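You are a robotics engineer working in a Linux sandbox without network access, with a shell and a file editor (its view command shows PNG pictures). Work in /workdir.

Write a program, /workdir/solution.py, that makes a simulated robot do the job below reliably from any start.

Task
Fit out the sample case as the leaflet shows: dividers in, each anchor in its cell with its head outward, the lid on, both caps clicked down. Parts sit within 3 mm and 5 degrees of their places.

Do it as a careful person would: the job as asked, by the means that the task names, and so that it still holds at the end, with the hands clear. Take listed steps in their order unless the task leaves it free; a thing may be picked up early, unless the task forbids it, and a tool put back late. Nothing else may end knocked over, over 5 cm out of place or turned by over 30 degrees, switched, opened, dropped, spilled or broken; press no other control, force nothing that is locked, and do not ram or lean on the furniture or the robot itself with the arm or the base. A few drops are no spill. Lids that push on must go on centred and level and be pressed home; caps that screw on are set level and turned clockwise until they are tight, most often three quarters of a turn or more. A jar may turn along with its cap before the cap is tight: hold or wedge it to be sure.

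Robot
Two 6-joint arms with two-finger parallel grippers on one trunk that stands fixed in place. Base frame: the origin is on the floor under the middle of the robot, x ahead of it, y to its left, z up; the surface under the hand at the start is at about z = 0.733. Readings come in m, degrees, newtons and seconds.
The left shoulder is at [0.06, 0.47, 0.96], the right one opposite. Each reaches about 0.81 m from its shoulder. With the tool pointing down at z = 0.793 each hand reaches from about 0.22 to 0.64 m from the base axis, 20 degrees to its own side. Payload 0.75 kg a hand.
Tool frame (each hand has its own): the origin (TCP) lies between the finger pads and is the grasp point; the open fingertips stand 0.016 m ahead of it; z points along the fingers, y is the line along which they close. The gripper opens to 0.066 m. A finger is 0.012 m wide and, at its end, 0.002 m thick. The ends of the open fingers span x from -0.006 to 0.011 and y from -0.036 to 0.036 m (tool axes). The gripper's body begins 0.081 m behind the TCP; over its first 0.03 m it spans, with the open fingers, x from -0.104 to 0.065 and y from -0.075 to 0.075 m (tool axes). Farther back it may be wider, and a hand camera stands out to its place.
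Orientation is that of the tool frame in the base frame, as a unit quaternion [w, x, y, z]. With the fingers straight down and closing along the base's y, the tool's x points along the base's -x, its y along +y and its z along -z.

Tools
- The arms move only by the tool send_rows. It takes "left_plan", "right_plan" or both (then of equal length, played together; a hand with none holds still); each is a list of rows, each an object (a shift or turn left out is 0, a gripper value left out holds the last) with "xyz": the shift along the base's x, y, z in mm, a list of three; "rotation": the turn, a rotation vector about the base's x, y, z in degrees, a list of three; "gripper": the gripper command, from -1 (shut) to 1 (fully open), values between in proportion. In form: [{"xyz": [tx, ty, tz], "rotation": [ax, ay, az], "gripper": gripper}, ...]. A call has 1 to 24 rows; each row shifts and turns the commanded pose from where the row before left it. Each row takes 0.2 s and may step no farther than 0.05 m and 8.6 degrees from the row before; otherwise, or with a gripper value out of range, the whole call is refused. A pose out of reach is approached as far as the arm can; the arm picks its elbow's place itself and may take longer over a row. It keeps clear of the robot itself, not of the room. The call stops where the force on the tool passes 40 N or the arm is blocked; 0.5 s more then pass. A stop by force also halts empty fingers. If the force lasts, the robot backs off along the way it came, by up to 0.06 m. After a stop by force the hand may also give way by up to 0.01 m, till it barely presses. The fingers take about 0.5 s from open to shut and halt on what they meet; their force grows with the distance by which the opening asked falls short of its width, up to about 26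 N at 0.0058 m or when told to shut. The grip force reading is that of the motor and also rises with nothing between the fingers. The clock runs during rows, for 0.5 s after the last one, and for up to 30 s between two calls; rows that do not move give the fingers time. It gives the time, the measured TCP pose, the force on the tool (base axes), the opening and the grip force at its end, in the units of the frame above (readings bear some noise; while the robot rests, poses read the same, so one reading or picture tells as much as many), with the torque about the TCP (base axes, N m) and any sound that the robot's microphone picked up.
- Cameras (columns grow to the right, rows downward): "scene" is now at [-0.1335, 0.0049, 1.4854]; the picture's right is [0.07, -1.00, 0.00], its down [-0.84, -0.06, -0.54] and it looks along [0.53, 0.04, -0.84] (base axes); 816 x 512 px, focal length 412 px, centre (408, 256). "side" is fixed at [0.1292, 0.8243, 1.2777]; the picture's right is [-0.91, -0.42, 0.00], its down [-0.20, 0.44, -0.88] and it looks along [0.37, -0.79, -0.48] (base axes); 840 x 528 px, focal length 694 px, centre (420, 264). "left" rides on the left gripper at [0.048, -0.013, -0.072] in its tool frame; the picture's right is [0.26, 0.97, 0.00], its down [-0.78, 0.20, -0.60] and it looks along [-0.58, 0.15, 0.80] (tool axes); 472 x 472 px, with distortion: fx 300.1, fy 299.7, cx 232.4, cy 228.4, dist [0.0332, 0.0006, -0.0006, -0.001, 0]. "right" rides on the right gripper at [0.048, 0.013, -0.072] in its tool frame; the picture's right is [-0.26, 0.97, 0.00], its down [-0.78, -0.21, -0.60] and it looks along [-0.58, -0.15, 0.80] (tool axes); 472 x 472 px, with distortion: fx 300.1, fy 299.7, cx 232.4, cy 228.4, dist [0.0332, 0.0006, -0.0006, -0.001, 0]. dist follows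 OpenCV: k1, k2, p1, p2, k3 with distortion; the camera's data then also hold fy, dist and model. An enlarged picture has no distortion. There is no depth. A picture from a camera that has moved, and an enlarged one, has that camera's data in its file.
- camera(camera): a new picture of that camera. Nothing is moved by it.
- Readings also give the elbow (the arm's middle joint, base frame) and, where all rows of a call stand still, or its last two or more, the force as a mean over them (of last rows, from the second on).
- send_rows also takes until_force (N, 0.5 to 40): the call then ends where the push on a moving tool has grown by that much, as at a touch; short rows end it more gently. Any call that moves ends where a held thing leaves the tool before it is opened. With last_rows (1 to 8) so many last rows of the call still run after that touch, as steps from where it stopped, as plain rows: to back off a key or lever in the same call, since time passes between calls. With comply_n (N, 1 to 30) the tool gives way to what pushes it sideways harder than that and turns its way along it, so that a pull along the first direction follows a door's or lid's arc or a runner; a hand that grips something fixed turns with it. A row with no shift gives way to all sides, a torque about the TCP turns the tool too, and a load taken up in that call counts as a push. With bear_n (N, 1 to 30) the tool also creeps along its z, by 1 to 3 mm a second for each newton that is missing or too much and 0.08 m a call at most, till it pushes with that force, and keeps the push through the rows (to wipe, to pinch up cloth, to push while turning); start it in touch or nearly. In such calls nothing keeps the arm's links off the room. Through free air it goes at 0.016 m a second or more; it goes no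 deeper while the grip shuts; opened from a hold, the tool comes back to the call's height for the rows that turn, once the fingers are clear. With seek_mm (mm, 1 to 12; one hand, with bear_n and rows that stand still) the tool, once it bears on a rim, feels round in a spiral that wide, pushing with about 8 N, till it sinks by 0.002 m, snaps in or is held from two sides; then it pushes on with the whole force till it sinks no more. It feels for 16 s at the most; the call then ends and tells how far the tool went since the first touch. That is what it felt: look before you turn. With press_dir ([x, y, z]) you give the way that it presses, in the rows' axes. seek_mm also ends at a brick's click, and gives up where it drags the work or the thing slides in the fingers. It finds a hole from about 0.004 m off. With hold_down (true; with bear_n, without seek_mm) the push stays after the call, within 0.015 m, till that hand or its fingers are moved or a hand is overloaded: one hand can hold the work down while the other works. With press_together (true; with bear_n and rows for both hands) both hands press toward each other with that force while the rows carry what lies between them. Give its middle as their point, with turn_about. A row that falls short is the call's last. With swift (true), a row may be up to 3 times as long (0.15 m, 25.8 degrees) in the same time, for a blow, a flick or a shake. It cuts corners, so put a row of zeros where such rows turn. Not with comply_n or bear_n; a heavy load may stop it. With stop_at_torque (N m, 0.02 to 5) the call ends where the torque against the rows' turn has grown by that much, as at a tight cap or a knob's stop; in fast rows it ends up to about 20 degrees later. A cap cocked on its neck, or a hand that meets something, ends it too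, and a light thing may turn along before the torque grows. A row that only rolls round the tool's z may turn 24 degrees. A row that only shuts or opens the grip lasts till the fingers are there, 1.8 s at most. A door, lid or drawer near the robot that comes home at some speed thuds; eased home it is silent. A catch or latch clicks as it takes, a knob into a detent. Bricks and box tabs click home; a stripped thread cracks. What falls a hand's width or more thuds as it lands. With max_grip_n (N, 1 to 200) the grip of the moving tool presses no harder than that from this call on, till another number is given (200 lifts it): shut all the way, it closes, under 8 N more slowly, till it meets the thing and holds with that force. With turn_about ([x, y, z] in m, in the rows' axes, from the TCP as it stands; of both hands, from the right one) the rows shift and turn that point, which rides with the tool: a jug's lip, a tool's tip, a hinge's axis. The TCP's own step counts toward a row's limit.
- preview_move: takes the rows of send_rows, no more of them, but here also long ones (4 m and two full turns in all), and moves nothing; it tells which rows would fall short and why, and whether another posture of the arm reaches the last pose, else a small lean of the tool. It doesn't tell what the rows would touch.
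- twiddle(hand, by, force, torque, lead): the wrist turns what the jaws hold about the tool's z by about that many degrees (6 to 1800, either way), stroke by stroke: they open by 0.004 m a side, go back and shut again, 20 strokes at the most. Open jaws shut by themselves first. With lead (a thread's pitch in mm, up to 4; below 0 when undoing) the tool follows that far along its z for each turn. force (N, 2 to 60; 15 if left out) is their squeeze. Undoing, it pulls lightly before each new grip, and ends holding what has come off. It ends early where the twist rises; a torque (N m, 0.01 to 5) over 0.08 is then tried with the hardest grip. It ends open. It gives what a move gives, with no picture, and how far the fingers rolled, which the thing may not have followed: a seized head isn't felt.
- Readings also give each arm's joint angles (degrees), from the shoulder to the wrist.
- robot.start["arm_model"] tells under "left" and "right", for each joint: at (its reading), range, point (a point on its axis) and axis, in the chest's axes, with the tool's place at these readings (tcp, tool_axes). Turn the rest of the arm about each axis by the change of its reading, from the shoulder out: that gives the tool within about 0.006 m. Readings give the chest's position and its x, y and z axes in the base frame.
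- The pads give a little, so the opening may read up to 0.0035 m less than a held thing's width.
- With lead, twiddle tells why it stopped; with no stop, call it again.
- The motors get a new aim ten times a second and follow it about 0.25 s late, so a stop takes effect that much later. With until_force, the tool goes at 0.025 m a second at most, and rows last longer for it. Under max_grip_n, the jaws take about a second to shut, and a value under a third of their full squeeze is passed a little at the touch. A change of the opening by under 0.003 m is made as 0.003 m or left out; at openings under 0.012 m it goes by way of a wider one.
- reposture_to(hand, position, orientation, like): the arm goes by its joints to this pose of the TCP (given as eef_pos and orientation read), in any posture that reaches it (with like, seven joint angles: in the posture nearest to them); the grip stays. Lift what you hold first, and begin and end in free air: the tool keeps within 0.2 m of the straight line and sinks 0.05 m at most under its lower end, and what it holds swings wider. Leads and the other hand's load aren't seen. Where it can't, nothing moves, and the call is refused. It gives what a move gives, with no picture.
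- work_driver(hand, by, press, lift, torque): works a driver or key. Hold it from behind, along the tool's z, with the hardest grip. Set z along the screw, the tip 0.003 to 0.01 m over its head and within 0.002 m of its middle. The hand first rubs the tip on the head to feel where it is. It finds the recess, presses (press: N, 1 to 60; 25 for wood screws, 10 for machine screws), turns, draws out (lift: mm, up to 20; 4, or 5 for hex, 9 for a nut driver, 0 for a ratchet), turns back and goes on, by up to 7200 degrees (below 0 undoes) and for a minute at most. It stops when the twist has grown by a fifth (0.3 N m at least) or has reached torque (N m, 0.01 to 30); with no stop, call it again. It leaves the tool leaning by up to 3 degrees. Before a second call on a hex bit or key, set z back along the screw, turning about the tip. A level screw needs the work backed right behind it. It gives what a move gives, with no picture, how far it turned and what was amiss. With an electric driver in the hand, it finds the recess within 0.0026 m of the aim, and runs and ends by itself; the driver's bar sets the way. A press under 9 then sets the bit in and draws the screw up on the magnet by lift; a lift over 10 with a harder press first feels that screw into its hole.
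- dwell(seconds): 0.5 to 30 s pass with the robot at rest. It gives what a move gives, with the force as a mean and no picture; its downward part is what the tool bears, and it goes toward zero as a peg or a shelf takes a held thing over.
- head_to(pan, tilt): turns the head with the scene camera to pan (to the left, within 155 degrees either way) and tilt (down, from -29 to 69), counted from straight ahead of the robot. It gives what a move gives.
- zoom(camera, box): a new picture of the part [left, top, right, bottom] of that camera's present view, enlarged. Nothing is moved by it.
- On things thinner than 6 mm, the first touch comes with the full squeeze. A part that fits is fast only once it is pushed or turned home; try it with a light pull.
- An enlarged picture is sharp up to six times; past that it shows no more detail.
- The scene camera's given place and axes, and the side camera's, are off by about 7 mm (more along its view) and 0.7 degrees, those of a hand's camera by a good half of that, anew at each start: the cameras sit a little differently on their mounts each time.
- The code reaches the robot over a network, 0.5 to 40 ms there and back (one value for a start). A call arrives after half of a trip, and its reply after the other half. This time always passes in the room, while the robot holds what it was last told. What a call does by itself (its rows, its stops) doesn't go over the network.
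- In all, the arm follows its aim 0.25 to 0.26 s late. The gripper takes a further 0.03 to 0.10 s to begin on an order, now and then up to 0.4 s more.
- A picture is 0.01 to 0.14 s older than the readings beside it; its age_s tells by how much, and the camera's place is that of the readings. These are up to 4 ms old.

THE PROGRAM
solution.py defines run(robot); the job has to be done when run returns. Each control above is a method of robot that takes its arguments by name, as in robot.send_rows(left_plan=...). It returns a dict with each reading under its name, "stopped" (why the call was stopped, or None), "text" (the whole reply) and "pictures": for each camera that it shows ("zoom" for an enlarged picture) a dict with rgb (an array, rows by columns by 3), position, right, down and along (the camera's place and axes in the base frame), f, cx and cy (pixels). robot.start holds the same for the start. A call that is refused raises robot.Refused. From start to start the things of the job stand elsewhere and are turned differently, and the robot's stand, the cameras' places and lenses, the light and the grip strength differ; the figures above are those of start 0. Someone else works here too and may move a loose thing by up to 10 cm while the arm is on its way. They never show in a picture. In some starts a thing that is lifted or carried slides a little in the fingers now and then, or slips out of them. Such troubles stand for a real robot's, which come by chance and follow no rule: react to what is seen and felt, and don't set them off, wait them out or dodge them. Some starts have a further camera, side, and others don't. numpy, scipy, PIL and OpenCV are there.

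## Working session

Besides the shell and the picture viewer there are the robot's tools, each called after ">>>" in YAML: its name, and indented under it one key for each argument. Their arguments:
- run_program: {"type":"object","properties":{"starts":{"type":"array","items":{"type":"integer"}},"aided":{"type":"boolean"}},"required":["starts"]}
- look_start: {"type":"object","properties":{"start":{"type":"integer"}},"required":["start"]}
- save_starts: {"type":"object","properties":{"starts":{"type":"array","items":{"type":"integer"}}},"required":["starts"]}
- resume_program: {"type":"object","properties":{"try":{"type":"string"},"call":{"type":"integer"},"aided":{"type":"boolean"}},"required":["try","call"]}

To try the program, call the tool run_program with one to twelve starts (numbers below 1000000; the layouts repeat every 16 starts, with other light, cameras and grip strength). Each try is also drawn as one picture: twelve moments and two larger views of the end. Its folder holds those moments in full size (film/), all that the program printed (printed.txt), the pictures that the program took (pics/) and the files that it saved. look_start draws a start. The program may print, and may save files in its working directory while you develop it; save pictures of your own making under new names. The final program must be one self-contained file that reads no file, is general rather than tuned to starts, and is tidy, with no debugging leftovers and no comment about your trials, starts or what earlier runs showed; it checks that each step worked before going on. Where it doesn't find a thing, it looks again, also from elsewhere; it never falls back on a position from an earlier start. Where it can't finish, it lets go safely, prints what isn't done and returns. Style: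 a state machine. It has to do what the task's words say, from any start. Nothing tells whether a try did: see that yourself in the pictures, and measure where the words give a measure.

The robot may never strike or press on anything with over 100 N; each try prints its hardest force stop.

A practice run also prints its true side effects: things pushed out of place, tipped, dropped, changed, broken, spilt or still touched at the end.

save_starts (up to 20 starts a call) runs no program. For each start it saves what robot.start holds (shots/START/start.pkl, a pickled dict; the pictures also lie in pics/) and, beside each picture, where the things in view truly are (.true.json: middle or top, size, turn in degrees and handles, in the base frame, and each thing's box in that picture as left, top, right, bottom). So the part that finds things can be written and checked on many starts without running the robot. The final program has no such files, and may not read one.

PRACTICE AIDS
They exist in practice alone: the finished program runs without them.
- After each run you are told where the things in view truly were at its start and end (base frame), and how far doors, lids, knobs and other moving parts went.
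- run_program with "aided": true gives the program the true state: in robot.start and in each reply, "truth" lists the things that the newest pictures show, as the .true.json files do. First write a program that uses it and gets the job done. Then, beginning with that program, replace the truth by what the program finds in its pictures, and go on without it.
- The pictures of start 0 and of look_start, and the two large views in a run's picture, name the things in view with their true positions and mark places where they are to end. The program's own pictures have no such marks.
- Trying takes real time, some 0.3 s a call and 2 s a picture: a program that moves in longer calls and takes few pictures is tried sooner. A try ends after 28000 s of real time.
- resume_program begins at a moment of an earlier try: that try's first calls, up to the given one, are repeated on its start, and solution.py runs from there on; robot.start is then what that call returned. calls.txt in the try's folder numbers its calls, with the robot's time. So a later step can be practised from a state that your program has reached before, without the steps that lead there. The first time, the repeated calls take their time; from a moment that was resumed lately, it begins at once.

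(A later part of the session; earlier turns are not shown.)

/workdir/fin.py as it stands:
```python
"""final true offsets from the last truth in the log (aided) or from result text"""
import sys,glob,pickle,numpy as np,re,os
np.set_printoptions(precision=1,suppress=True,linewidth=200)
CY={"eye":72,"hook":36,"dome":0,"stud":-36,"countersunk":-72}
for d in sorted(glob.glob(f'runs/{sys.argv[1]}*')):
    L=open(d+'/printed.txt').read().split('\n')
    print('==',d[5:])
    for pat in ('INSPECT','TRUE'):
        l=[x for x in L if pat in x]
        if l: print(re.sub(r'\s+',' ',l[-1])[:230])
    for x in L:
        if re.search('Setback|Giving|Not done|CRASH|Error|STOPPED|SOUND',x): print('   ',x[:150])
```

```bash
cd /workdir && ./py fin.py 057 | grep -v SOUND | cut -c1-200
```

```text
== 057_start167
1355 1865 INSPECT x [-0.4 0.1 -1.6 -0.9 0.7 -0.3 0.2 -0. -1.2] y [-0.9 0.9 0.5 0.9 1. -0.6 -0.1 0.9 0.2] not seated ['silver countersunk anchor'] [-0.3 0.6 0. -0.3 0.4 -0. ] [-0. -0.2 0. -0. -0.2 0. ]
1355 1865 TRUE x [ 0. 0. 2.4 1.3 0.1 0.5 1.3 0.8 -0.3] y [-0.9 0.9 0.6 1.6 0.6 0.4 0.2 1.1 1.1]
    Setback: the case is not where it was.
    Setback: the left hand does not come to rest at the silver countersunk anchor.
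    Setback: the left hand does not come to rest at the silver countersunk anchor.
    Not done: silver countersunk anchor.
== 057_start169
1180 1650 INSPECT x [-0.7 -0.3 -1.7 -0.2 -0.7 0.5 -0.3 -0. 0.1 0.3] y [-0.1 0.2 -0.9 -0.2 -0.1 -0.7 -0.1 0.1 0.2 -0.1] not seated [] [ 0. 0.7 -0. 0. -0.3 0. ] [0. 0.3 0. 0. 0.3 0. ] [0. 0.1 0. 0. 0.1 
1180 1650 TRUE x [ 0.7 -0.2 1.4 0.5 0.6 1.8 0.9 -0.4 -0.3 -0.2] y [-0.1 -0.1 -0.2 -0.2 -0.2 -0.9 -0.9 0.1 0.1 0. ]
    Setback: the gold hook anchor has rolled on.
== 057_start171
1102 1528 INSPECT x [ 0.4 0.2 -0.1 0.6 -0.4 0.3 -0.7 0.6 0.1 0.3] y [ 0.5 1. 0.4 0.3 1.7 0.6 0.3 1.2 -1.3 0. ] not seated [] [-0.1 1. -0. -0.1 -0.3 0. ] [-0.1 0.4 0. -0.1 0.4 0. ] [-0. 0.4 0. -0. 0.4 
1102 1528 TRUE x [-0.7 -0.3 0.5 -0.1 1.3 1.2 0.6 1.5 0.9 0.3] y [-0. 1. -0. -0. 1.9 1. 0. 1. -1. 0. ]
== 057_start172
1173 1606 INSPECT x [ 1.2 0.6 -0.7 0.5 0.9 0.1 -0.3 -0.4 -0.5 0.7] y [-1.4 0.3 -0.1 -0.3 0.6 -0. -0.4 -0.3 -0.2 0.3] not seated [] [ 0.8 0.3 -0. 0.8 -0.2 0. ] [-0.2 -0. -0. -0.2 -0. -0. ] [-0.3 0.1 -0
1173 1606 TRUE x [-2.7 -0.9 0.5 -0.6 0.2 0.3 0.2 -0.4 -0.5 1.3] y [-1.9 -0.9 -0.9 -1. 0. -0. -0.1 -0.1 -0.2 0.9]
    Setback: the lid is not where it was.
== 057_start173
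1683 2548 INSPECT x [-0.3 -1. -0.3 -1.7 0.3 2.5 1.2 -0.9 3.3 3.2] y [-2.2 -0.5 0.8 0.9 0.8 0.4 2.3 0.7 0.3 -0.2] not seated [] [-0.8 -0.5 -0. -0.8 -0.5 0. ] [-0.1 0.3 0. -0.1 0.3 0. ] [-0.1 0.3 0. -0.
1683 2548 TRUE x [-0.7 0.6 0.5 1.9 -0.7 3.2 1.6 -1.5 2.9 3.3] y [-2. -1. 1. 0.9 1. 1. 2. 1.1 -0. -0. ]
    Setback: the gold hook anchor has rolled on.
    Not done: silver stud anchor (off its place), silver countersunk anchor (off its place).
== 057_start174
1148 1594 INSPECT x [-0.7 0.3 -1. -1.4 -0.1 0.2 -0.4 0.2 -0.2 -0.5] y [ 0.1 -0.2 0.3 1.1 -0. 0.4 -0.6 0. 0.5 0.7] not seated [] [-0.1 -0. -0. -0.1 0.8 0. ] [-0.2 0.1 -0. -0.2 0.1 -0. ] [-0.3 0.1 -0. -
1148 1594 TRUE x [ 0.2 -0.9 0.4 1.3 0.2 1.3 0.2 0.6 -0.5 -0.6] y [ 0.2 -0.9 0.1 1.1 0. 0. -1.1 -1.1 -0.2 -0.2]
    Setback: the silver hook anchor has rolled on.
    Setback: the silver hook anchor has rolled on.
== 057_start175
1644 2441 INSPECT x [ 0.1 -0.3 -1.9 -0.5 -0.2 -0.2 -0.8 -0.3 -0.5 -1.7] y [-1.2 0.6 -2.5 -0.4 -1.2 -1. -0.9 -0.1 0.8 3.1] not seated [] [ 0.9 -0. 0. 0.9 0.5 -0. ] [ 0.4 -0.2 0. 0.4 -0.2 0. ] [ 0.2 -0.
1644 2441 TRUE x [-0.2 -0.4 1.9 -0. -0.1 0.6 -0.4 -0. -0.6 -1.1] y [-0.5 1. -2.8 -0.3 -1. -1.2 -1.5 -0.3 0.3 1. ]
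    Not done: gold dome anchor (off its place), silver countersunk anchor (off its place).
== 057_start176
1348 1830 INSPECT x [-0.3 -0.5 -1.6 -1. -0.3 0.5 0.6 -0.8 1. 0.8] y [ 0.5 0.1 -2.1 -1.5 -0. -0.7 -0.2 -0.3 0.6 0.3] not seated [] [ 0.8 -0.1 -0. 0.8 0.7 0. ] [-0.2 0.3 -0. -0.2 0.3 -0. ] [-0.1 -0.1 -0
1348 1830 TRUE x [ 0.8 0.4 1.5 1.1 -0.3 1.7 1.4 -0.5 1.1 -0.2] y [ 1.1 0.1 -1.9 -1. 0. -1. -1. -1. -0. -0. ]
    Setback: the gold hook anchor has rolled on.
== 057_start177
1264 1741 INSPECT x [ 0.5 0.4 -0.9 -0.9 -0.4 -0.1 -0.8 0.3 -0. 0.2] y [ 0.1 0.2 1.2 0.4 0.6 -1.2 0.5 0.4 -0.3 0.7] not seated [] [ 0.8 -0.6 -0. 0.8 -0.4 0. ] [-0.1 0.4 0. -0.1 0.4 0. ] [-0.1 0.3 0. -0
1264 1741 TRUE x [-1.2 -0.6 1.5 1.1 0.7 0.7 -0.6 0.5 0.1 0.7] y [ 0. 0. 1.1 0. 0. -1. -0. -0. -0. 1. ]
    Setback: the gold hook anchor has rolled on.
     636  844    STOPPED stopped in row 2 (left hand): the force on the tool passed its limit at 40 N (the readings are from after the stop); the commande
    Setback: the left arm stopped: stopped in row 2 (left hand): the force on the tool passed its limit at 40 N (the readings are from after the stop); th
    Setback: the silver hook anchor has rolled on.
== 057_start178
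1338 1813 INSPECT x [-1. -0.2 -1.4 0. 0.2 -0.6 0.1 -0.4 -0.6 0. ] y [-1. -0.4 0.8 1. -0.3 -1.4 -0.8 2.3 0.6 0.6] not seated [] [ 0.1 0.1 -0. 0.1 0. 0. ] [-0. -0.1 0. -0. -0.1 0. ] [ 0.4 -0.4 -0. 0.4 -
1338 1813 TRUE x [-0.4 -0.3 1.2 0.3 -0.4 -0. 0.1 -0.5 -0.2 -0.1] y [-0.6 -0.7 1.3 1.1 -0.1 -0.9 -0.1 2.8 0.7 0.6]
    Setback: the gold hook anchor has rolled on.
== 057_start179
1417 1916 INSPECT x [-0. -0.4 -2.1 0.3 -0.3 -0.1 -0.3 0.1 -0.4 0.4] y [-0.3 1. 0.9 0.6 -0.2 -1.9 -0.8 1.1 -0. 0.1] not seated [] [-0.4 0.7 -0. -0.4 0.7 0. ] [-0.2 -0. -0. -0.2 -0. -0. ] [-0.1 0.1 -0. 
1417 1916 TRUE x [-1. 0. 2.5 0.5 1.5 -0. -0. 0.5 0.5 1.5] y [-1. 0. 0. 0. -1. -2. -1. 1. 0. 0.]
    Setback: the case is not where it was.
    Setback: the gold hook anchor has rolled on.
== 057_start180
1251 1767 INSPECT x [-0.1 -0.6 -0.2 0.1 0.8 0.4 -0.1 -0.1 0.3 -0.5] y [-0.8 0.1 -1.5 -0.1 0.5 1. -0.4 -0.3 -0.4 -0.7] not seated [] [-0. 0.3 -0. -0. -0.5 0. ] [-0.1 -0.3 0. -0.1 -0.3 0. ] [-0.1 -0.3 -
1251 1767 TRUE x [ 0. 1. 0.5 0.5 -0.5 2. 1. 0.5 0.5 -0.5] y [-1. 0. -1. 0. 1. 1. -1. -1. -1. -1.]
    Setback: the second cap is not where it was.
    Setback: the silver countersunk anchor is not where it was.
    Setback: the silver countersunk anchor is not where it was.
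    Setback: the silver countersunk anchor is not where it was.
    Setback: the silver countersunk anchor is not where it was.
    Setback: the silver countersunk anchor is not where it was.
```

```bash
cd /workdir && wc src/*.py && cat src/90_job.py
```

```text
   145    495   4049 src/10_head.py
   216   1403  10795 src/20_models.py
   314   2167  17623 src/30_vision.py
   113    585   5368 src/40_overview.py
   130    717   6110 src/50_chain.py
   284   1623  14365 src/60_arm.py
   284   2014  14069 src/70_parts.py
   313   1875  16504 src/80_bench.py
   260   1756  14959 src/85_plans.py
   238   1077  10938 src/88_work.py
   238    996  10207 src/90_job.py
  2535  14708 124987 total
# ------------------------------------------------------------------------------------------------ job

TRIES = 8  # for each step with each part
TOLERANCE = 3.0  # how far a part may end from its place
CENTRED = 2.0  # how far an anchor may lie from the middle of its cell without being rolled back

# Poses for the left hand, mirrored for the right one: x, y, z, the camera's side and the lean in degrees.
CALIBRATION_VIEWS = [(480, 380, 150, 90, 20), (380, 200, 140, 180, 10), (400, 120, 140, -120, 10)]
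SEARCH_VIEWS = [(330, 400, 150, 0, 0), (330, 240, 150, 0, 0), (330, 70, 150, 0, 0), (480, 150, 170, 100, 20),
                (520, 380, 190, 180, 15), (450, 330, 190, -90, 10)]


def hand_poses(arm, views):
    return [shift(x, arm.sign * y, z) @ downward(arm.sign * yaw * DEG, lean * DEG) for x, y, z, yaw, lean in views]


class Stuck(Exception):
    """A step has been tried too often."""


class Job:
    """The state machine. Each state is a method that does its step and gives the next state, or None at the end."""

    def __init__(self, robot):
        self.link = Link(robot)
        self.arms = [Arm(self.link, side) for side in ("left", "right")]
        self.bench = Bench(self.link, self.arms)
        self.planner = Planner(self.bench)
        self.worker = Worker(self.bench, self.planner)
        self.part, self.tries, self.clicked = self.bench.case, collections.Counter(), set()

    def run(self):
        state = self.get_ready
        while state:
            try:
                state = state()
            except Setback as setback:
                print(f"Setback: {setback}.")
                state = self.recover
            except Stuck as stuck:
                print(f"Giving up: {stuck}.")
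                state = self.give_up

    def attempt(self, step, limit=TRIES):
        self.tries[step, self.part] += 1
        if self.tries[step, self.part] > limit:
            raise Stuck(f"could not {step} the {self.part.name}")

    @contextlib.contextmanager
    def listening(self):
        """Notes whether the cap at hand clicks home meanwhile, and stays there."""
        clicks = self.link.clicks
        try:
            yield
        finally:
            if isinstance(self.part, Cap) and self.link.clicks > clicks:
                self.clicked.add(self.part)

    def held(self):
        return [arm.held for arm in self.arms if arm.held]

    def undone(self):
        return [part for part in self.bench.kit
                if not (part in self.clicked if isinstance(part, Cap) else part.seated())]

    def to_do(self):
        """What can still be done, in order. Once a cap has clicked, the lid stays on; a cap that balks comes last."""
        return sorted((part for part in self.undone() if isinstance(part, Cap) or not self.clicked),
                      key=lambda part: self.tries["click down", part] // 2)

    def strays(self, limit):
        """The anchors that lie farther than that from their places. With each try, less is asked of one."""
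        def worth_a_try(anchor):
            (along, across), tries = anchor.off_centre(), self.tries["centre", anchor]
            return (tries < 5 and max(-along, abs(across)) > 1.5
                    and np.hypot(along, across) > max(limit, CENTRED + tries / 4))

        return [anchor for anchor in self.bench.anchors if anchor.seated() and worth_a_try(anchor)]

    def get_ready(self):
        for arm in self.arms:
            arm.go(arm.park_pose(), gap=FULL_GAP)
        return self.survey

    def survey(self):
        for arm in self.arms:
            self.worker.park(arm)
        self.bench.survey()
        if not all(arm.calibrated for arm in self.arms):
            return self.calibrate
        unseen = [part for part in (self.bench.case, *self.bench.kit) if not part.known() and not isinstance(part, Cap)]
        if unseen and not (self.bench.case.found and self.tries["find", unseen[0]]):
            self.part = unseen[0]
            return self.search
        return self.place_case

    def calibrate(self):
        """Shows each hand's camera the table from a few poses, which tells how the arm truly moves."""
        for arm in (arm for arm in self.arms if not arm.calibrated):
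            views = []
            for pose in hand_poses(arm, CALIBRATION_VIEWS[::-1]):
                self.worker.travel(arm, pose, 30)
                views.append(arm.view())
            arm.find_camera(views)
            for pose in hand_poses(arm, CALIBRATION_VIEWS + SEARCH_VIEWS[3:]):
                self.worker.travel(arm, pose)
                with contextlib.suppress(Setback):
                    self.bench.look(arm)
                arm.calibrated = len(arm.calibration.sightings) >= len(CALIBRATION_VIEWS)
                if arm.calibrated:
                    break
            else:
                raise Setback(f"the {arm.side} camera does not see what it should")
        return self.survey

    def search(self):
        """Looks for a part with the hands' cameras, into the corners that the head's camera can't see."""
        self.attempt("find", 4)
        if self.part.parent is self.bench.case and self.bench.case.found:
            self.worker.inspect()
        for arm in self.planner.free_arms():
            for pose in hand_poses(arm, SEARCH_VIEWS):
                if not self.part.known():
                    self.worker.travel(arm, pose, FULL_GAP)
                    self.bench.search(arm)
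        return self.place_case if self.part.known() else self.survey

    def place_case(self):
        """Slides the case to where both arms reach all of it, after clearing its way."""
        if self.tries["slide", self.bench.case] >= TRIES or all(anchor.seated() for anchor in self.bench.anchors):
            return self.choose
        way, in_the_way = self.planner.case_way()
        if len(way) == 1:
            return self.choose
        in_the_way = list(dict.fromkeys(self.held() + in_the_way))
        self.part = in_the_way[0] if in_the_way else self.bench.case
        if in_the_way:
            self.attempt("set aside")
            self.worker.set_aside(self.planner.aside_plan(self.part, way))
            return self.place_case if len(in_the_way) > 1 else self.survey
        self.attempt("slide")
        self.worker.slide_case(self.planner.case_plan(way))
        return self.survey

    def choose(self):
        """Picks the next step of the leaflet, or what has to be put away for it."""
        if not self.to_do():
            return self.finish
        self.part, lid = self.to_do()[0], self.bench.lid
        if lid.in_case() and not self.clicked and self.strays(TOLERANCE) and self.tries["put away", lid] < 2:
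            self.part = self.strays(TOLERANCE)[0]
        covers = [part for part in (*self.bench.caps, lid) if part.in_case() and not isinstance(self.part, Cap)]
        spare = [part for part in self.held() + covers if part.known() and part is not self.part]
        if spare:
            self.part = spare[0]
            return self.put_away
        if not self.part.known():
            return self.search
        if isinstance(self.part, Anchor) and not self.bench.label_seen:
            raise Setback("the case's label is not in sight")
        if self.part is lid and not lid.in_case() and not self.held():
            return self.check_anchors
        return self.click if self.part.seated() else self.fit_part

    def put_away(self):
        self.attempt("put away", 4)
        self.worker.set_aside(self.planner.aside_plan(self.part, [self.bench.case.pose]))
        return self.choose

    def fit_part(self):
        """Puts a part into its seat, or else to a spot from which that can be done."""
        plan = self.planner.seat_plan(self.part)
        if plan and (plan.arm.plan or plan).final:
            self.attempt("seat")
            with self.listening():
                self.worker.seat(plan)
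        else:
            self.attempt("set aside")
            self.worker.set_aside(self.planner.aside_plan(self.part, [self.bench.case.pose]))
        if self.part is self.bench.lid and self.part.seated():
            self.worker.inspect()
        return self.choose

    def check_anchors(self):
        """Looks at everything that the lid will cover."""
        self.worker.inspect()
        if self.undone()[0] is not self.bench.lid:
            return self.survey
        return self.centre_anchors if self.strays(CENTRED) else self.fit_part

    def centre_anchors(self):
        for anchor in self.strays(CENTRED):
            self.part, (along, across) = anchor, anchor.off_centre()
            self.attempt("centre")
            if -along > abs(across):
                self.worker.push_outward(self.planner.touch_plan(anchor, anchor.touches(anchor.washer - 6, 8)))
            else:
                self.worker.roll_to_centre(self.planner.touch_plan(anchor, anchor.touches(anchor.waist, 3.5)))
        return self.choose

    def click(self):
        self.attempt("click down", 4)
        with self.listening():
            self.worker.click_down(self.planner.touch_plan(self.part, self.part.touches()))
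        if self.part not in self.clicked:
            self.worker.inspect()
        return self.choose

    def finish(self):
        self.worker.inspect()
        for arm in self.arms:
            self.worker.park(arm)
        return self.report

    def recover(self):
        self.attempt("get past the setbacks with", 2 * TRIES)
        for arm in self.arms:
            self.worker.withdraw(arm)
        return self.survey

    def give_up(self):
        for arm in self.arms:
            with contextlib.suppress(Setback):
                self.worker.withdraw(arm)
                if arm.held:
                    self.worker.put_down(arm)
                self.worker.park(arm)
        return self.report

    def report(self):
        faults = [part.name for part in self.undone()]
        faults += [f"{anchor.name} (off its place)" for anchor in self.bench.anchors
                   if anchor.seated() and norm(anchor.off_centre()) > TOLERANCE]
        print(f"Not done: {', '.join(faults)}." if faults else "The case is fitted out and closed.")


def run(robot):
    Job(robot).run()
```

```bash
cd /workdir && cat ev.sh && ./ev.sh 057_start173 'SEAT|ASIDE|LAID|SLIDE|ROLLED|CLICKED|INSPECT|TRUE|Setback|Not done|RESULT' 190 | tail -60
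```

```text
#!/bin/bash
# ev.sh RUN [pattern]: event lines of all starts
for d in /workdir/runs/$1*; do echo "== $(basename $d)"; grep -E "${2:-Setback|Giving|Not done|CRASH|Error|RESULT|STOPPED|END}" $d/printed.txt | cut -c1-${3:-190}; done
 753 1066 SEAT silver hook anchor left [-14.   4.] roll -86
 794 1122 SEATED silver hook anchor [ 0.5 -0.   0.   0.5 -1.  -0. ] true [ 0.4 -1.   0.7] roll -88
 794 1122 SEAT silver dome anchor left [13.  0.] roll -0
 832 1175 SEATED silver dome anchor [-0.3  0.  -0.  -0.3  0.1  0. ] true [-0.5  1.  -0.2] roll -0
 832 1175 SEAT silver stud anchor left [11. 30.] roll 0
 872 1236 SEATED silver stud anchor [0.5 0.1 0.  0.5 0.2 0. ] true [ 0.1  1.  -0.1] roll -0
 872 1236 SEAT silver countersunk anchor left [3. 0.] roll -0
 905 1280 SEATED silver countersunk anchor [ 0.4 -0.1  0.   0.4  0.   0. ] true [ 0.8 -0.  -0.6] roll -0
 911 1295 INSPECT x [ 0.4 -0.2  0.1 -0.6 -0.1 -0.6  0.4 -0.4  0.6  0.6] y [ 1.1  0.   2.1  0.   0.9  0.1 -0.4 -1.4 -1.5  0.1] not seated ['lid', 'first cap', 'second cap']
 911 1295    TRUE x [-1.2 -0.6 -0.5  1.1 -0.3 -0.3  0.4 -0.5  0.2  0.8] y [ 1. -1.  2.  0.  0. -0. -1. -1. -2. -0.]
 937 1338 ROLLED gold dome anchor left 3.5 [0.1 2.1] [-0.5  2.  -0.2] -> [0.3 0.3] [-0.5  0.  -0.2]
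 942 1346 INSPECT x [ 0.4 -0.2  0.2 -0.5 -0.1 -0.6  0.3 -0.4  0.6  0.6] y [ 1.1 -0.1  0.3 -0.   0.8  0.1 -0.5 -1.5 -1.6  0. ] not seated ['lid', 'first cap', 'second cap']
 942 1346    TRUE x [-1.2 -0.6 -0.5  0.1 -0.3 -0.3  0.4 -0.5  0.2  0.8] y [ 1. -1.  0.  0.  0. -0. -1. -1. -2. -0.]
 942 1346 SEAT lid right [-24.  -0.] roll -0
 983 1413 SEATED lid [ 0.5 -0.9  0.   0.5  0.5 -0. ] true None roll 0
 990 1431 INSPECT x [-4.2 -1.1 -2.3 -1.4 -2.4  2.6  1.5  4.5 -3.4  3.9] y [-5.2  3.1 -4.9  4.5 -2.8 -4.8  1.5  0.9 -2.5 -3.8] not seated ['first cap', 'second cap'] [ 0.7 -0.8 -0.   0.7  0.5
 990 1431    TRUE x [ 4.2  0.7  2.4  1.9  2.2  4.2  2.6 -0.5  3.9  4.2] y [-5.1  3.  -4.1  4.9 -2.1 -3.   2.   1.  -1.  -3.1]
 990 1431 ASIDE lid left [382.  40.  47.] [-0. -0.] [520. 320.   0.] roll 0
1014 1478 LAID lid [-0.5 -0.6  0.  -0.   0.  -0.2]
1019 1484 INSPECT x [-4.2 -1.1 -2.2 -1.4 -2.4  3.2  1.9 -0.1 -2.8  3.9] y [-5.   3.3 -4.8  4.5 -2.6 -3.7  2.1  0.4 -2.7 -3.6] not seated ['lid', 'first cap', 'second cap']
1019 1484    TRUE x [ 3.2  0.7  2.4  1.9  2.2  4.2  2.6 -0.5  3.9  4.2] y [-5.1  3.  -4.1  4.9 -2.1 -3.   2.   0.  -1.  -3.1]
1042 1525 ROLLED gold eye anchor left 3.5 [-4.2 -5. ] [ 3.2 -5.1 -0.1] -> [-4.4 -0.2] [ 4.3 -0.1 -0.1]
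1063 1555 ROLLED gold hook anchor left 3.5 [-1.1  3.3] [0.7 3.  0.7] -> [-1.  -0.7] [ 0.6 -1.  -0.3]
1086 1586 ROLLED gold dome anchor left 3.5 [-2.  -4.7] [ 2.4 -4.1 -0.2] -> [-2.2  0.6] [ 2.5  0.9 -0.2]
1112 1620 ROLLED gold stud anchor left 3.5 [-1.3  4.9] [ 1.9  4.9 -0.1] -> [-1.4  0.8] [ 1.9  0.9 -0.1]
1137 1654 ROLLED gold countersunk anchor left 3.5 [-2.3 -2.6] [ 2.2 -2.1  0.4] -> [-2.4  1. ] [ 2.3  0.9 -0.6]
1164 1708 ROLLED silver eye anchor right 3.5 [ 3.  -3.5] [ 4.2 -3.  -0.1] -> [ 2.9 -3.9] [ 3.2 -0.  -0.1]
1191 1762 ROLLED silver hook anchor left 3.5 [1.6 2.5] [ 2.6  2.  -0.3] -> [ 2.3 -3.4] [ 2.6 -3.  -0.3]
1229 1822 ROLLED silver stud anchor right 3.5 [-2.2 -4.2] [ 3.8 -3.  -0.1] -> [ 4.  -3.3] [ 3.8 -3.  -0.1]
1254 1862 ROLLED silver countersunk anchor right 3.5 [ 3.9 -3.5] [ 4.2 -3.1  0.4] -> [ 2.9 -1.3] [ 3.2 -5.   0.4]
1261 1881 INSPECT x [-4.5 -1.  -2.5 -1.6 -2.5  2.9  1.8 -0.4  4.3  3.3] y [-0.1 -0.5  0.7  0.8  1.1  0.4  2.4  0.6 -3.4 -0.8] not seated ['lid', 'first cap', 'second cap']
1261 1881    TRUE x [ 3.3  0.6  2.5  1.9  2.3  3.2  1.7 -0.5  3.8  3.3] y [-0.1 -0.   0.9  0.9  0.9  1.   3.   1.  -3.  -0. ]
1302 1948 ROLLED gold eye anchor left 8 [-4.5 -0.1] [ 3.3 -0.1 -0.1] -> [ 0.2 -2.2] [-0.7 -2.  -0.1]
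1337 1999 ROLLED gold dome anchor left 8 [-2.3  0.7] [ 2.5  0.9 -0.2] -> [-0.1  0.7] [ 0.5  1.  -0.2]
1361 2039 ROLLED gold countersunk anchor left 8 [-2.4  1.2] [2.3 0.9 0.4] -> [0.2 0.8] [-0.7  1.  -0.6]
1390 2085 ROLLED silver hook anchor left 3.5 [1.7 2.6] [ 1.7  3.  -0.3] -> [ 2.2 -3.3] [ 2.6 -3.  -0.3]
1414 2129 ROLLED silver stud anchor right 3.5 [ 4.1 -3.2] [ 3.8 -3.  -0.1] -> [3.3 0. ] [ 2.9 -0.  -0.1]
1420 2143 INSPECT x [-0.1 -1.  -0.2 -1.6  0.3  2.7  2.4 -0.7  3.5  3.7] y [-1.9 -0.4  0.8  0.9  0.8  0.6 -3.4  0.8  0.  -3.7] not seated ['lid', 'first cap', 'second cap']
1420 2143    TRUE x [-0.7  0.6  0.5  1.9 -0.7  3.2  2.6 -1.5  2.9  3.2] y [-2.  -1.   1.   0.9  1.   1.  -3.   1.1 -0.  -4. ]
1446 2192 ROLLED silver hook anchor right 3.5 [ 2.4 -3.4] [ 2.6 -3.  -0.3] -> [1.4 2.4] [ 1.6  2.  -0.3]
1467 2220 ROLLED silver countersunk anchor right 3.5 [ 3.6 -3.7] [ 3.2 -4.   0.4] -> [ 3.1 -0.5] [ 3.3 -0.   0.4]
1474 2239 INSPECT x [-0.2 -1.  -0.2 -1.6  0.2  2.7  1.7 -0.7  3.5  3.3] y [-1.9 -0.4  0.8  0.9  0.9  0.6  2.5  0.8  0.  -0.3] not seated ['lid', 'first cap', 'second cap']
1474 2239    TRUE x [-0.7  0.6  0.5  1.9 -0.7  3.2  1.6 -1.5  2.9  3.3] y [-2.  -1.   1.   0.9  1.   1.   2.   1.1 -0.  -0. ]
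1497 2282 ROLLED silver hook anchor left 3.5 [1.7 2.5] [1.6 2.  0.7] -> [1.3 2.3] [ 1.6  2.  -0.3]
1503 2295 INSPECT x [-0.2 -1.  -0.2 -1.6  0.3  2.6  1.4 -0.8  3.5  3.1] y [-2.  -0.4  0.8  0.9  0.9  0.6  2.4  0.8  0.1 -0.3] not seated ['lid', 'first cap', 'second cap']
1503 2295    TRUE x [-0.7  0.6  0.5  1.9 -0.7  3.2  1.6 -1.5  2.9  3.3] y [-2.  -1.   1.   0.9  1.   1.   2.   1.1 -0.  -0. ]
1503 2295 SEAT lid left [ 0. -0.] roll -0
1549 2360 SEATED lid [-0.9 -0.5 -0.  -0.9 -0.5  0. ] true None roll 0
1554 2369 INSPECT x [-0.3 -1.  -0.3 -1.6  0.3  2.6  1.2 -0.8  3.4  3.2] y [-2.1 -0.4  0.8  0.9  0.9  0.7  2.4  0.8  0.2 -0.3] not seated ['first cap', 'second cap'] [-0.9 -0.5 -0.  -0.9 -0.4
1554 2369    TRUE x [-0.7  0.6  0.5  1.9 -0.7  3.2  1.6 -1.5  2.9  3.3] y [-2.  -0.   1.   0.9  1.   1.   2.   1.1 -0.  -0. ]
1554 2369 SEAT first cap right [-0.  0.] roll 0
1594 2428 SEATED first cap [-0.1  0.6  0.  -0.1  0.6  0. ] true None roll 0
1615 2456 CLICKED first cap right None [-0.1  0.2  0.  -0.1  0.2  0. ]
1615 2456 SEAT second cap left [-0. -0.] roll -0
1656 2511 SEATED second cap [0.3 0.3 0.  0.3 0.3 0. ] true None roll -0
1678 2541 CLICKED second cap left None [0.  0.3 0.  0.  0.3 0. ]
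1683 2548 INSPECT x [-0.3 -1.  -0.3 -1.7  0.3  2.5  1.2 -0.9  3.3  3.2] y [-2.2 -0.5  0.8  0.9  0.8  0.4  2.3  0.7  0.3 -0.2] not seated [] [-0.8 -0.5 -0.  -0.8 -0.5  0. ] [-0.1  0.3  0.  -0
1683 2548    TRUE x [-0.7  0.6  0.5  1.9 -0.7  3.2  1.6 -1.5  2.9  3.3] y [-2.  -1.   1.   0.9  1.   1.   2.   1.1 -0.  -0. ]
Not done: silver stud anchor (off its place), silver countersunk anchor (off its place).
1684 2561 RESULT undone []
```

```bash
cd /workdir && cat tmp/t56.py; cat tmp/t63.py; sed -n 1,238p src/88_work.py
```

```text
import pickle,sys,numpy as np
sys.path.insert(0,'/workdir')
from core import *
np.set_printoptions(precision=1,suppress=True,linewidth=200)
def tpose(t): return shift(*np.array(t['centre']) * 1000) @ turn(z=t['yaw'] * DEG)
log=pickle.load(open(f'runs/{sys.argv[1]}/log.pkl','rb')); last=None; side=sys.argv[4]
for i in range(int(sys.argv[2]),int(sys.argv[3])):
    o=log[i][2]; T={t['name']:t for t in o.get('truth') or []}
    if 'wooden sample case' not in T or log[i][0]!='send_rows': continue
    c=T['wooden sample case']
    s=(c['centre'],c['yaw'],c.get('tilt'),c['foot_top_z'],[np.array(T[n+' anchor']['centre'][:2])*1000 for n in ('gold eye','silver eye','silver hook','silver countersunk') if n+' anchor' in T])
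    print(i,len(log[i][1].get(side+'_plan',[])),np.array(o[side+'_eef_pos'])*1000,o[side+'_force'],o.get('heard'),*(s if str(s)!=last else ())); last=str(s)
import pickle,sys,glob,re,numpy as np
for d in sorted(glob.glob('runs/02[45]_*')+glob.glob('runs/04[1-7]_*')):
    txt=open(d+'/printed.txt').read()
    ev=[(int(m[1]),m[2]) for m in re.finditer(r'^\s*(\d+)\s+\d+ (SEAT (?:first|second) cap|SEATED (?:first|second) cap \[.*?\]|CLICKED|RESULT|SEAT lid|SEATED lid)',txt,re.M)]
    if len(ev)<4: continue
    log=pickle.load(open(d+'/log.pkl','rb')); last={}; out=[]
    for i in range(ev[0][0],len(log)):
        o=log[i][2]; T={t['name']:np.array(t['centre'])*1000 for t in o.get('truth') or [] if 'anchor' in t['name'] or 'case' in t['name']}
        mv={n:np.abs(p-last[n]).max() for n,p in T.items() if n in last}; last.update(T)
        k=sum(v>0.5 for v in mv.values()); 
        if k>=4: out.append('%d %s k%d max%.0f case%.0f %s'%(i,[e for j,e in ev if j<i][-1][:32],k,max(mv.values()),mv.get('wooden sample case',0),o.get('heard') or ''))
    print(d[5:],' | '.join(out))
# ------------------------------------------------------------------------------------------- handling

FINGERTIPS = np.array([[5.4, -10, FINGERTIP], [5.4, 10, FINGERTIP]])
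ROLLING_RATIO = 1.7  # the way of a fingertip on an anchor's sleeve for each mm that the anchor rolls


class Worker:
    """Carries out plans, and looks before and after each step."""

    def __init__(self, bench, planner):
        self.bench, self.planner, self.arms = bench, planner, bench.arms

    def park(self, arm):
        if norm(difference(arm.park_pose(), arm.hand.pose)[:3]) > 70:
            arm.go(*self.planner.route(arm, arm.park_pose()), gap=None if arm.held else FULL_GAP, pace=32)

    def travel(self, arm, goal, gap=None, land=True):
        """Takes a hand through free air to a pose, or only to above it, with the other arm out of the way."""
        for other in self.arms:
            if other is not arm:
                self.park(other)
        goal = arm.within_reach(goal)
        up, *across = self.planner.route(arm, goal)
        arm.go(up)
        arm.go(*across, *[goal] * land, gap=gap)

    def inspect(self):
        arm, pose = self.planner.viewpoint()
        self.travel(arm, pose, FULL_GAP)
        self.bench.inspect(closely=True)

    def line_up(self, arm, part, goal, points, tolerance):
        """Looks and moves by turns until points of the hand's frame are where goal() wants them."""
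        for attempt in range(7):
            self.bench.look(arm, part)
            if arm.is_at(goal(), points(), np.array(tolerance) * (1 + attempt / 8)):
                return
            if arm.chain.strain(goal()) > 1.5:
                raise Setback(f"the {arm.side} arm can't take the pose for the {part.name}")
            arm.settle(goal(), points(), np.array(tolerance) * 0.8)
        raise Setback(f"the {arm.side} hand does not come to rest at the {part.name}")

    def close_in(self, plan, height, tolerance):
        """Lines an empty hand up at a height over its grasp."""
        self.line_up(plan.arm, plan.part, lambda: raised(plan.part.hand_at(plan.grasp), height),
                     lambda: FINGERTIPS, tolerance)

    def approach(self, plan):
        self.travel(plan.arm, raised(plan.part.hand_at(plan.grasp), 32), plan.grasp.gap)
        self.close_in(plan, 24, (2.5, 12))

    def grip(self, plan):
        arm, part = plan.arm, plan.part
        with self.planner.trying(plan):
            self.approach(plan)
            arm.settle(part.hand_at(plan.grasp), FINGERTIPS, (1.0, 0.8))
            self.close_in(plan, 0, (1.3, 1.0))
            if plan.final and not part.suits(arm.hand.pose):
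                raise Setback(f"the {part.name} has rolled on")
            arm.set_gap(0)
            if not arm.feels(plan.grasp.width):
                raise Setback(f"the {arm.side} hand has not got hold of the {part.name}")

    def carry(self, plan, height):
        """Takes a part, unless the hand has it already, and brings it to a height over its target."""
        if not plan.arm.held:
            self.grip(plan)
            plan.arm.hold(plan)
            plan.arm.rise(25)
        plan.arm.plan = plan
        self.travel(plan.arm, self.aim(plan, height), land=False)
        if not plan.arm.feels(plan.grasp.width):
            raise Setback(f"the {plan.part.name} has slipped out of the {plan.arm.side} hand")
        self.bench.look(plan.arm, plan.part)
        plan.arm.go(plan.arm.within_reach(self.aim(plan, height)), pace=16)

    def aim(self, plan, height):
        """The pose of the hand in which the part that it holds is at a height over its target."""
        target = self.bench.case.world() @ plan.target if plan.final else plan.target
        return raised(plan.part.hand_for(target, plan.arm.hand.pose, plan.final), height)

    def hover(self, plan, height, tolerance):
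        arm, part = plan.arm, plan.part
        self.line_up(arm, part, lambda: self.aim(plan, height),
                     lambda: apply(inverse(arm.hand.pose) @ part.world(), part.ends()), tolerance)

    def miss(self, plan):
        """How far the ends of a held part are from their places in its seat."""
        ends = plan.part.ends()
        return apply(plan.part.world(), ends) - apply(self.bench.case.world() @ plan.target, ends)

    def sink(self, plan, *heights):
        """Lowers the held part gently, and looks how far its higher end is then over its seat."""
        plan.arm.go(*[self.aim(plan, height) for height in heights], pace=2.5, free=False)
        self.bench.look(plan.arm, plan.part)
        return self.miss(plan)[:, 2].max()

    def thread(self, plan):
        """Lowers the held part into its grooves or onto its pins. Where it catches, it is lifted and tried again."""
        arm, entry, drop = plan.arm, plan.part.entry, plan.part.drop
        for _ in range(8):
            self.hover(plan, entry + 4, (1.3, 2.5))
            if self.sink(plan, entry + 2, entry - 5) < entry - 0.9 and self.sink(plan, entry + drop - 11) < entry - 4:
                if self.sink(plan, drop - 1) > drop + 1.5:
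                    arm.press(5)
                    self.bench.look(arm, plan.part)
                if self.miss(plan)[:, 2].max() < 6.5:
                    return
            arm.go(raised(arm.hand.pose, 7), pace=4, free=False)
        raise Setback(f"the {plan.part.name} does not go in")

    def let_go(self, plan, gap):
        """Opens the hand, takes the part to lie at its target, and rises."""
        arm, part = plan.arm, plan.part
        arm.set_gap(gap)
        arm.plan, part.pose, part.parent = None, plan.target, self.bench.case if plan.final else None
        arm.rise(30)

    def set_aside(self, plan):
        self.carry(plan, 16)
        self.hover(plan, 12, (6, 10))
        plan.arm.go(self.aim(plan, -1), pace=5, free=False)
        self.let_go(plan, plan.grasp.gap)
        self.bench.look(plan.arm, plan.part)

    def seat(self, plan):
        arm, part = plan.arm, plan.part
        self.carry(plan, part.entry + 12)
        if isinstance(part, Anchor):
            self.hover(plan, part.entry + 6, (2, 12))
            if not part.suits(arm.hand.pose, LEEWAY):
                raise Setback(f"the {part.name} lies askew in the {arm.side} hand")
            self.hover(plan, part.drop * (1 + abs(plan.grasp.pose[2, 0])), (0.9, 1.2))
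        else:
            self.thread(plan)
        self.let_go(plan, arm.gap + part.slack)
        self.bench.look(arm, part)

    @contextlib.contextmanager
    def touching(self, plan, offset):
        """Poises the fingertips over an anchor, shifted by offset(), and afterwards lifts them so that it stays."""
        arm, anchor = plan.arm, plan.part

        def poised():
            joints = arm.chain.solve(shift(*offset()) @ anchor.hand_at(plan.grasp))
            return arm.chain.forward(arm.dipped(joints, -6))[0]

        self.approach(plan)
        self.line_up(arm, anchor, poised, lambda: FINGERTIPS, (1.2, 1.2))
        yield
        arm.ease_off()
        arm.rise(20)
        self.bench.look(arm, anchor)

    def roll_to_centre(self, plan):
        """Rolls an anchor to the middle of its cell with the fingertips."""
        def way():
            return -self.bench.case.world()[:3, 1] * plan.part.off_centre()[1]

        with self.touching(plan, lambda: -way() * (ROLLING_RATIO - 1) / 2):
            for depth in (9.5, 2.5, 2.5):
                plan.arm.stroke(depth, way() * ROLLING_RATIO + unit(way()))
                self.bench.look(plan.arm, plan.part)
                if norm(way()) < 1.6:
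                    break

    def push_outward(self, plan):
        """Pushes an anchor along its cell by the washer, bit by bit."""
        outward = unit(plan.part.world()[:3, 0] * [1, 1, 0])
        with self.touching(plan, lambda: -outward * 4):
            for depth in (8, 1, 1, 1, 1, 1, 1):
                plan.arm.stroke(depth, outward * 3.5)
                self.bench.look(plan.arm, plan.part)
                if plan.part.off_centre()[0] > -1:
                    break
            plan.arm.stroke(1, -outward * 3)

    def click_down(self, plan):
        """Presses on a cap with the shut fingertips, harder each time, until it clicks or an anchor is jolted."""
        arm, cap, clicks = plan.arm, plan.part, plan.arm.link.clicks
        self.approach(plan)
        self.close_in(plan, 6, (1.2, 2))
        places = [anchor.off_centre() for anchor in self.bench.anchors]
        arm.go(raised(cap.hand_at(plan.grasp), -2), pace=2.5, free=False)
        for force in (22, 29):
            arm.press(force)
            if arm.link.clicks > clicks:
                break
            self.bench.inspect()
            if any(norm(anchor.off_centre() - place) > 2.5 for anchor, place in zip(self.bench.anchors, places)):
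                break
        arm.rise(30)
        self.bench.look(arm, cap)

    def slide_case(self, plan):
        arm, case = plan.arm, plan.part
        self.grip(plan)
        hold, lag = inverse(case.world()) @ arm.hand.pose, np.zeros(6)
        for pose in plan.target[1:] + plan.target[-1:]:
            aim, before = moved(pose, lag), arm.hand.pose
            arm.go(aim @ hold, pace=6, free=False)
            case.pose = flat(arm.hand.pose @ inverse(before) @ case.pose)
            self.bench.follow(case, self.bench.close_up(case.corners(35)))
            lag = difference(aim, case.pose)
            if np.abs(lag / spread(25, 25, 1, 1, 1, 8)).max() > 1:
                break
        arm.go(arm.hand.pose, free=False)
        arm.set_gap(plan.grasp.gap)
        arm.rise(45)
        self.bench.look(arm, case)

    def withdraw(self, arm):
        """Frees a hand after a setback and lifts it. It keeps what it holds, unless that is in its seat already."""
        plan = arm.plan
        if plan and not arm.feels(plan.grasp.width):
            plan.part.place(plan.part.world())
            plan.part.found, arm.plan = False, None
        elif plan and plan.final and np.all(np.abs(self.miss(plan)) < [4, 4, 6]):
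            self.let_go(plan, arm.gap + plan.part.slack)
        if not arm.held and arm.pinches():
            arm.set_gap(arm.gap + 5)
        if arm.hand.pose[2, 3] < 90:
            arm.rise(35)
            arm.drive.gain = FIRST_GAIN

    def put_down(self, arm):
        """Lays what a hand still holds on a free spot of the table, or else on what is right under it."""
        part = arm.held
        plan = next(self.planner.plans(part, self.planner.free_places(part, []), False), None)
        if plan:
            with contextlib.suppress(Setback):
                self.travel(arm, self.aim(plan, 16))
        with contextlib.suppress(Setback):
            for height in np.linspace(part.corners()[:, 2].min(), 0, 8):
                arm.settle(raised(arm.hand.pose, height - part.corners()[:, 2].min()), FINGERTIPS, (4, 2))
        self.let_go(arm.plan._replace(target=part.world(), final=False), arm.gap + 10)
```

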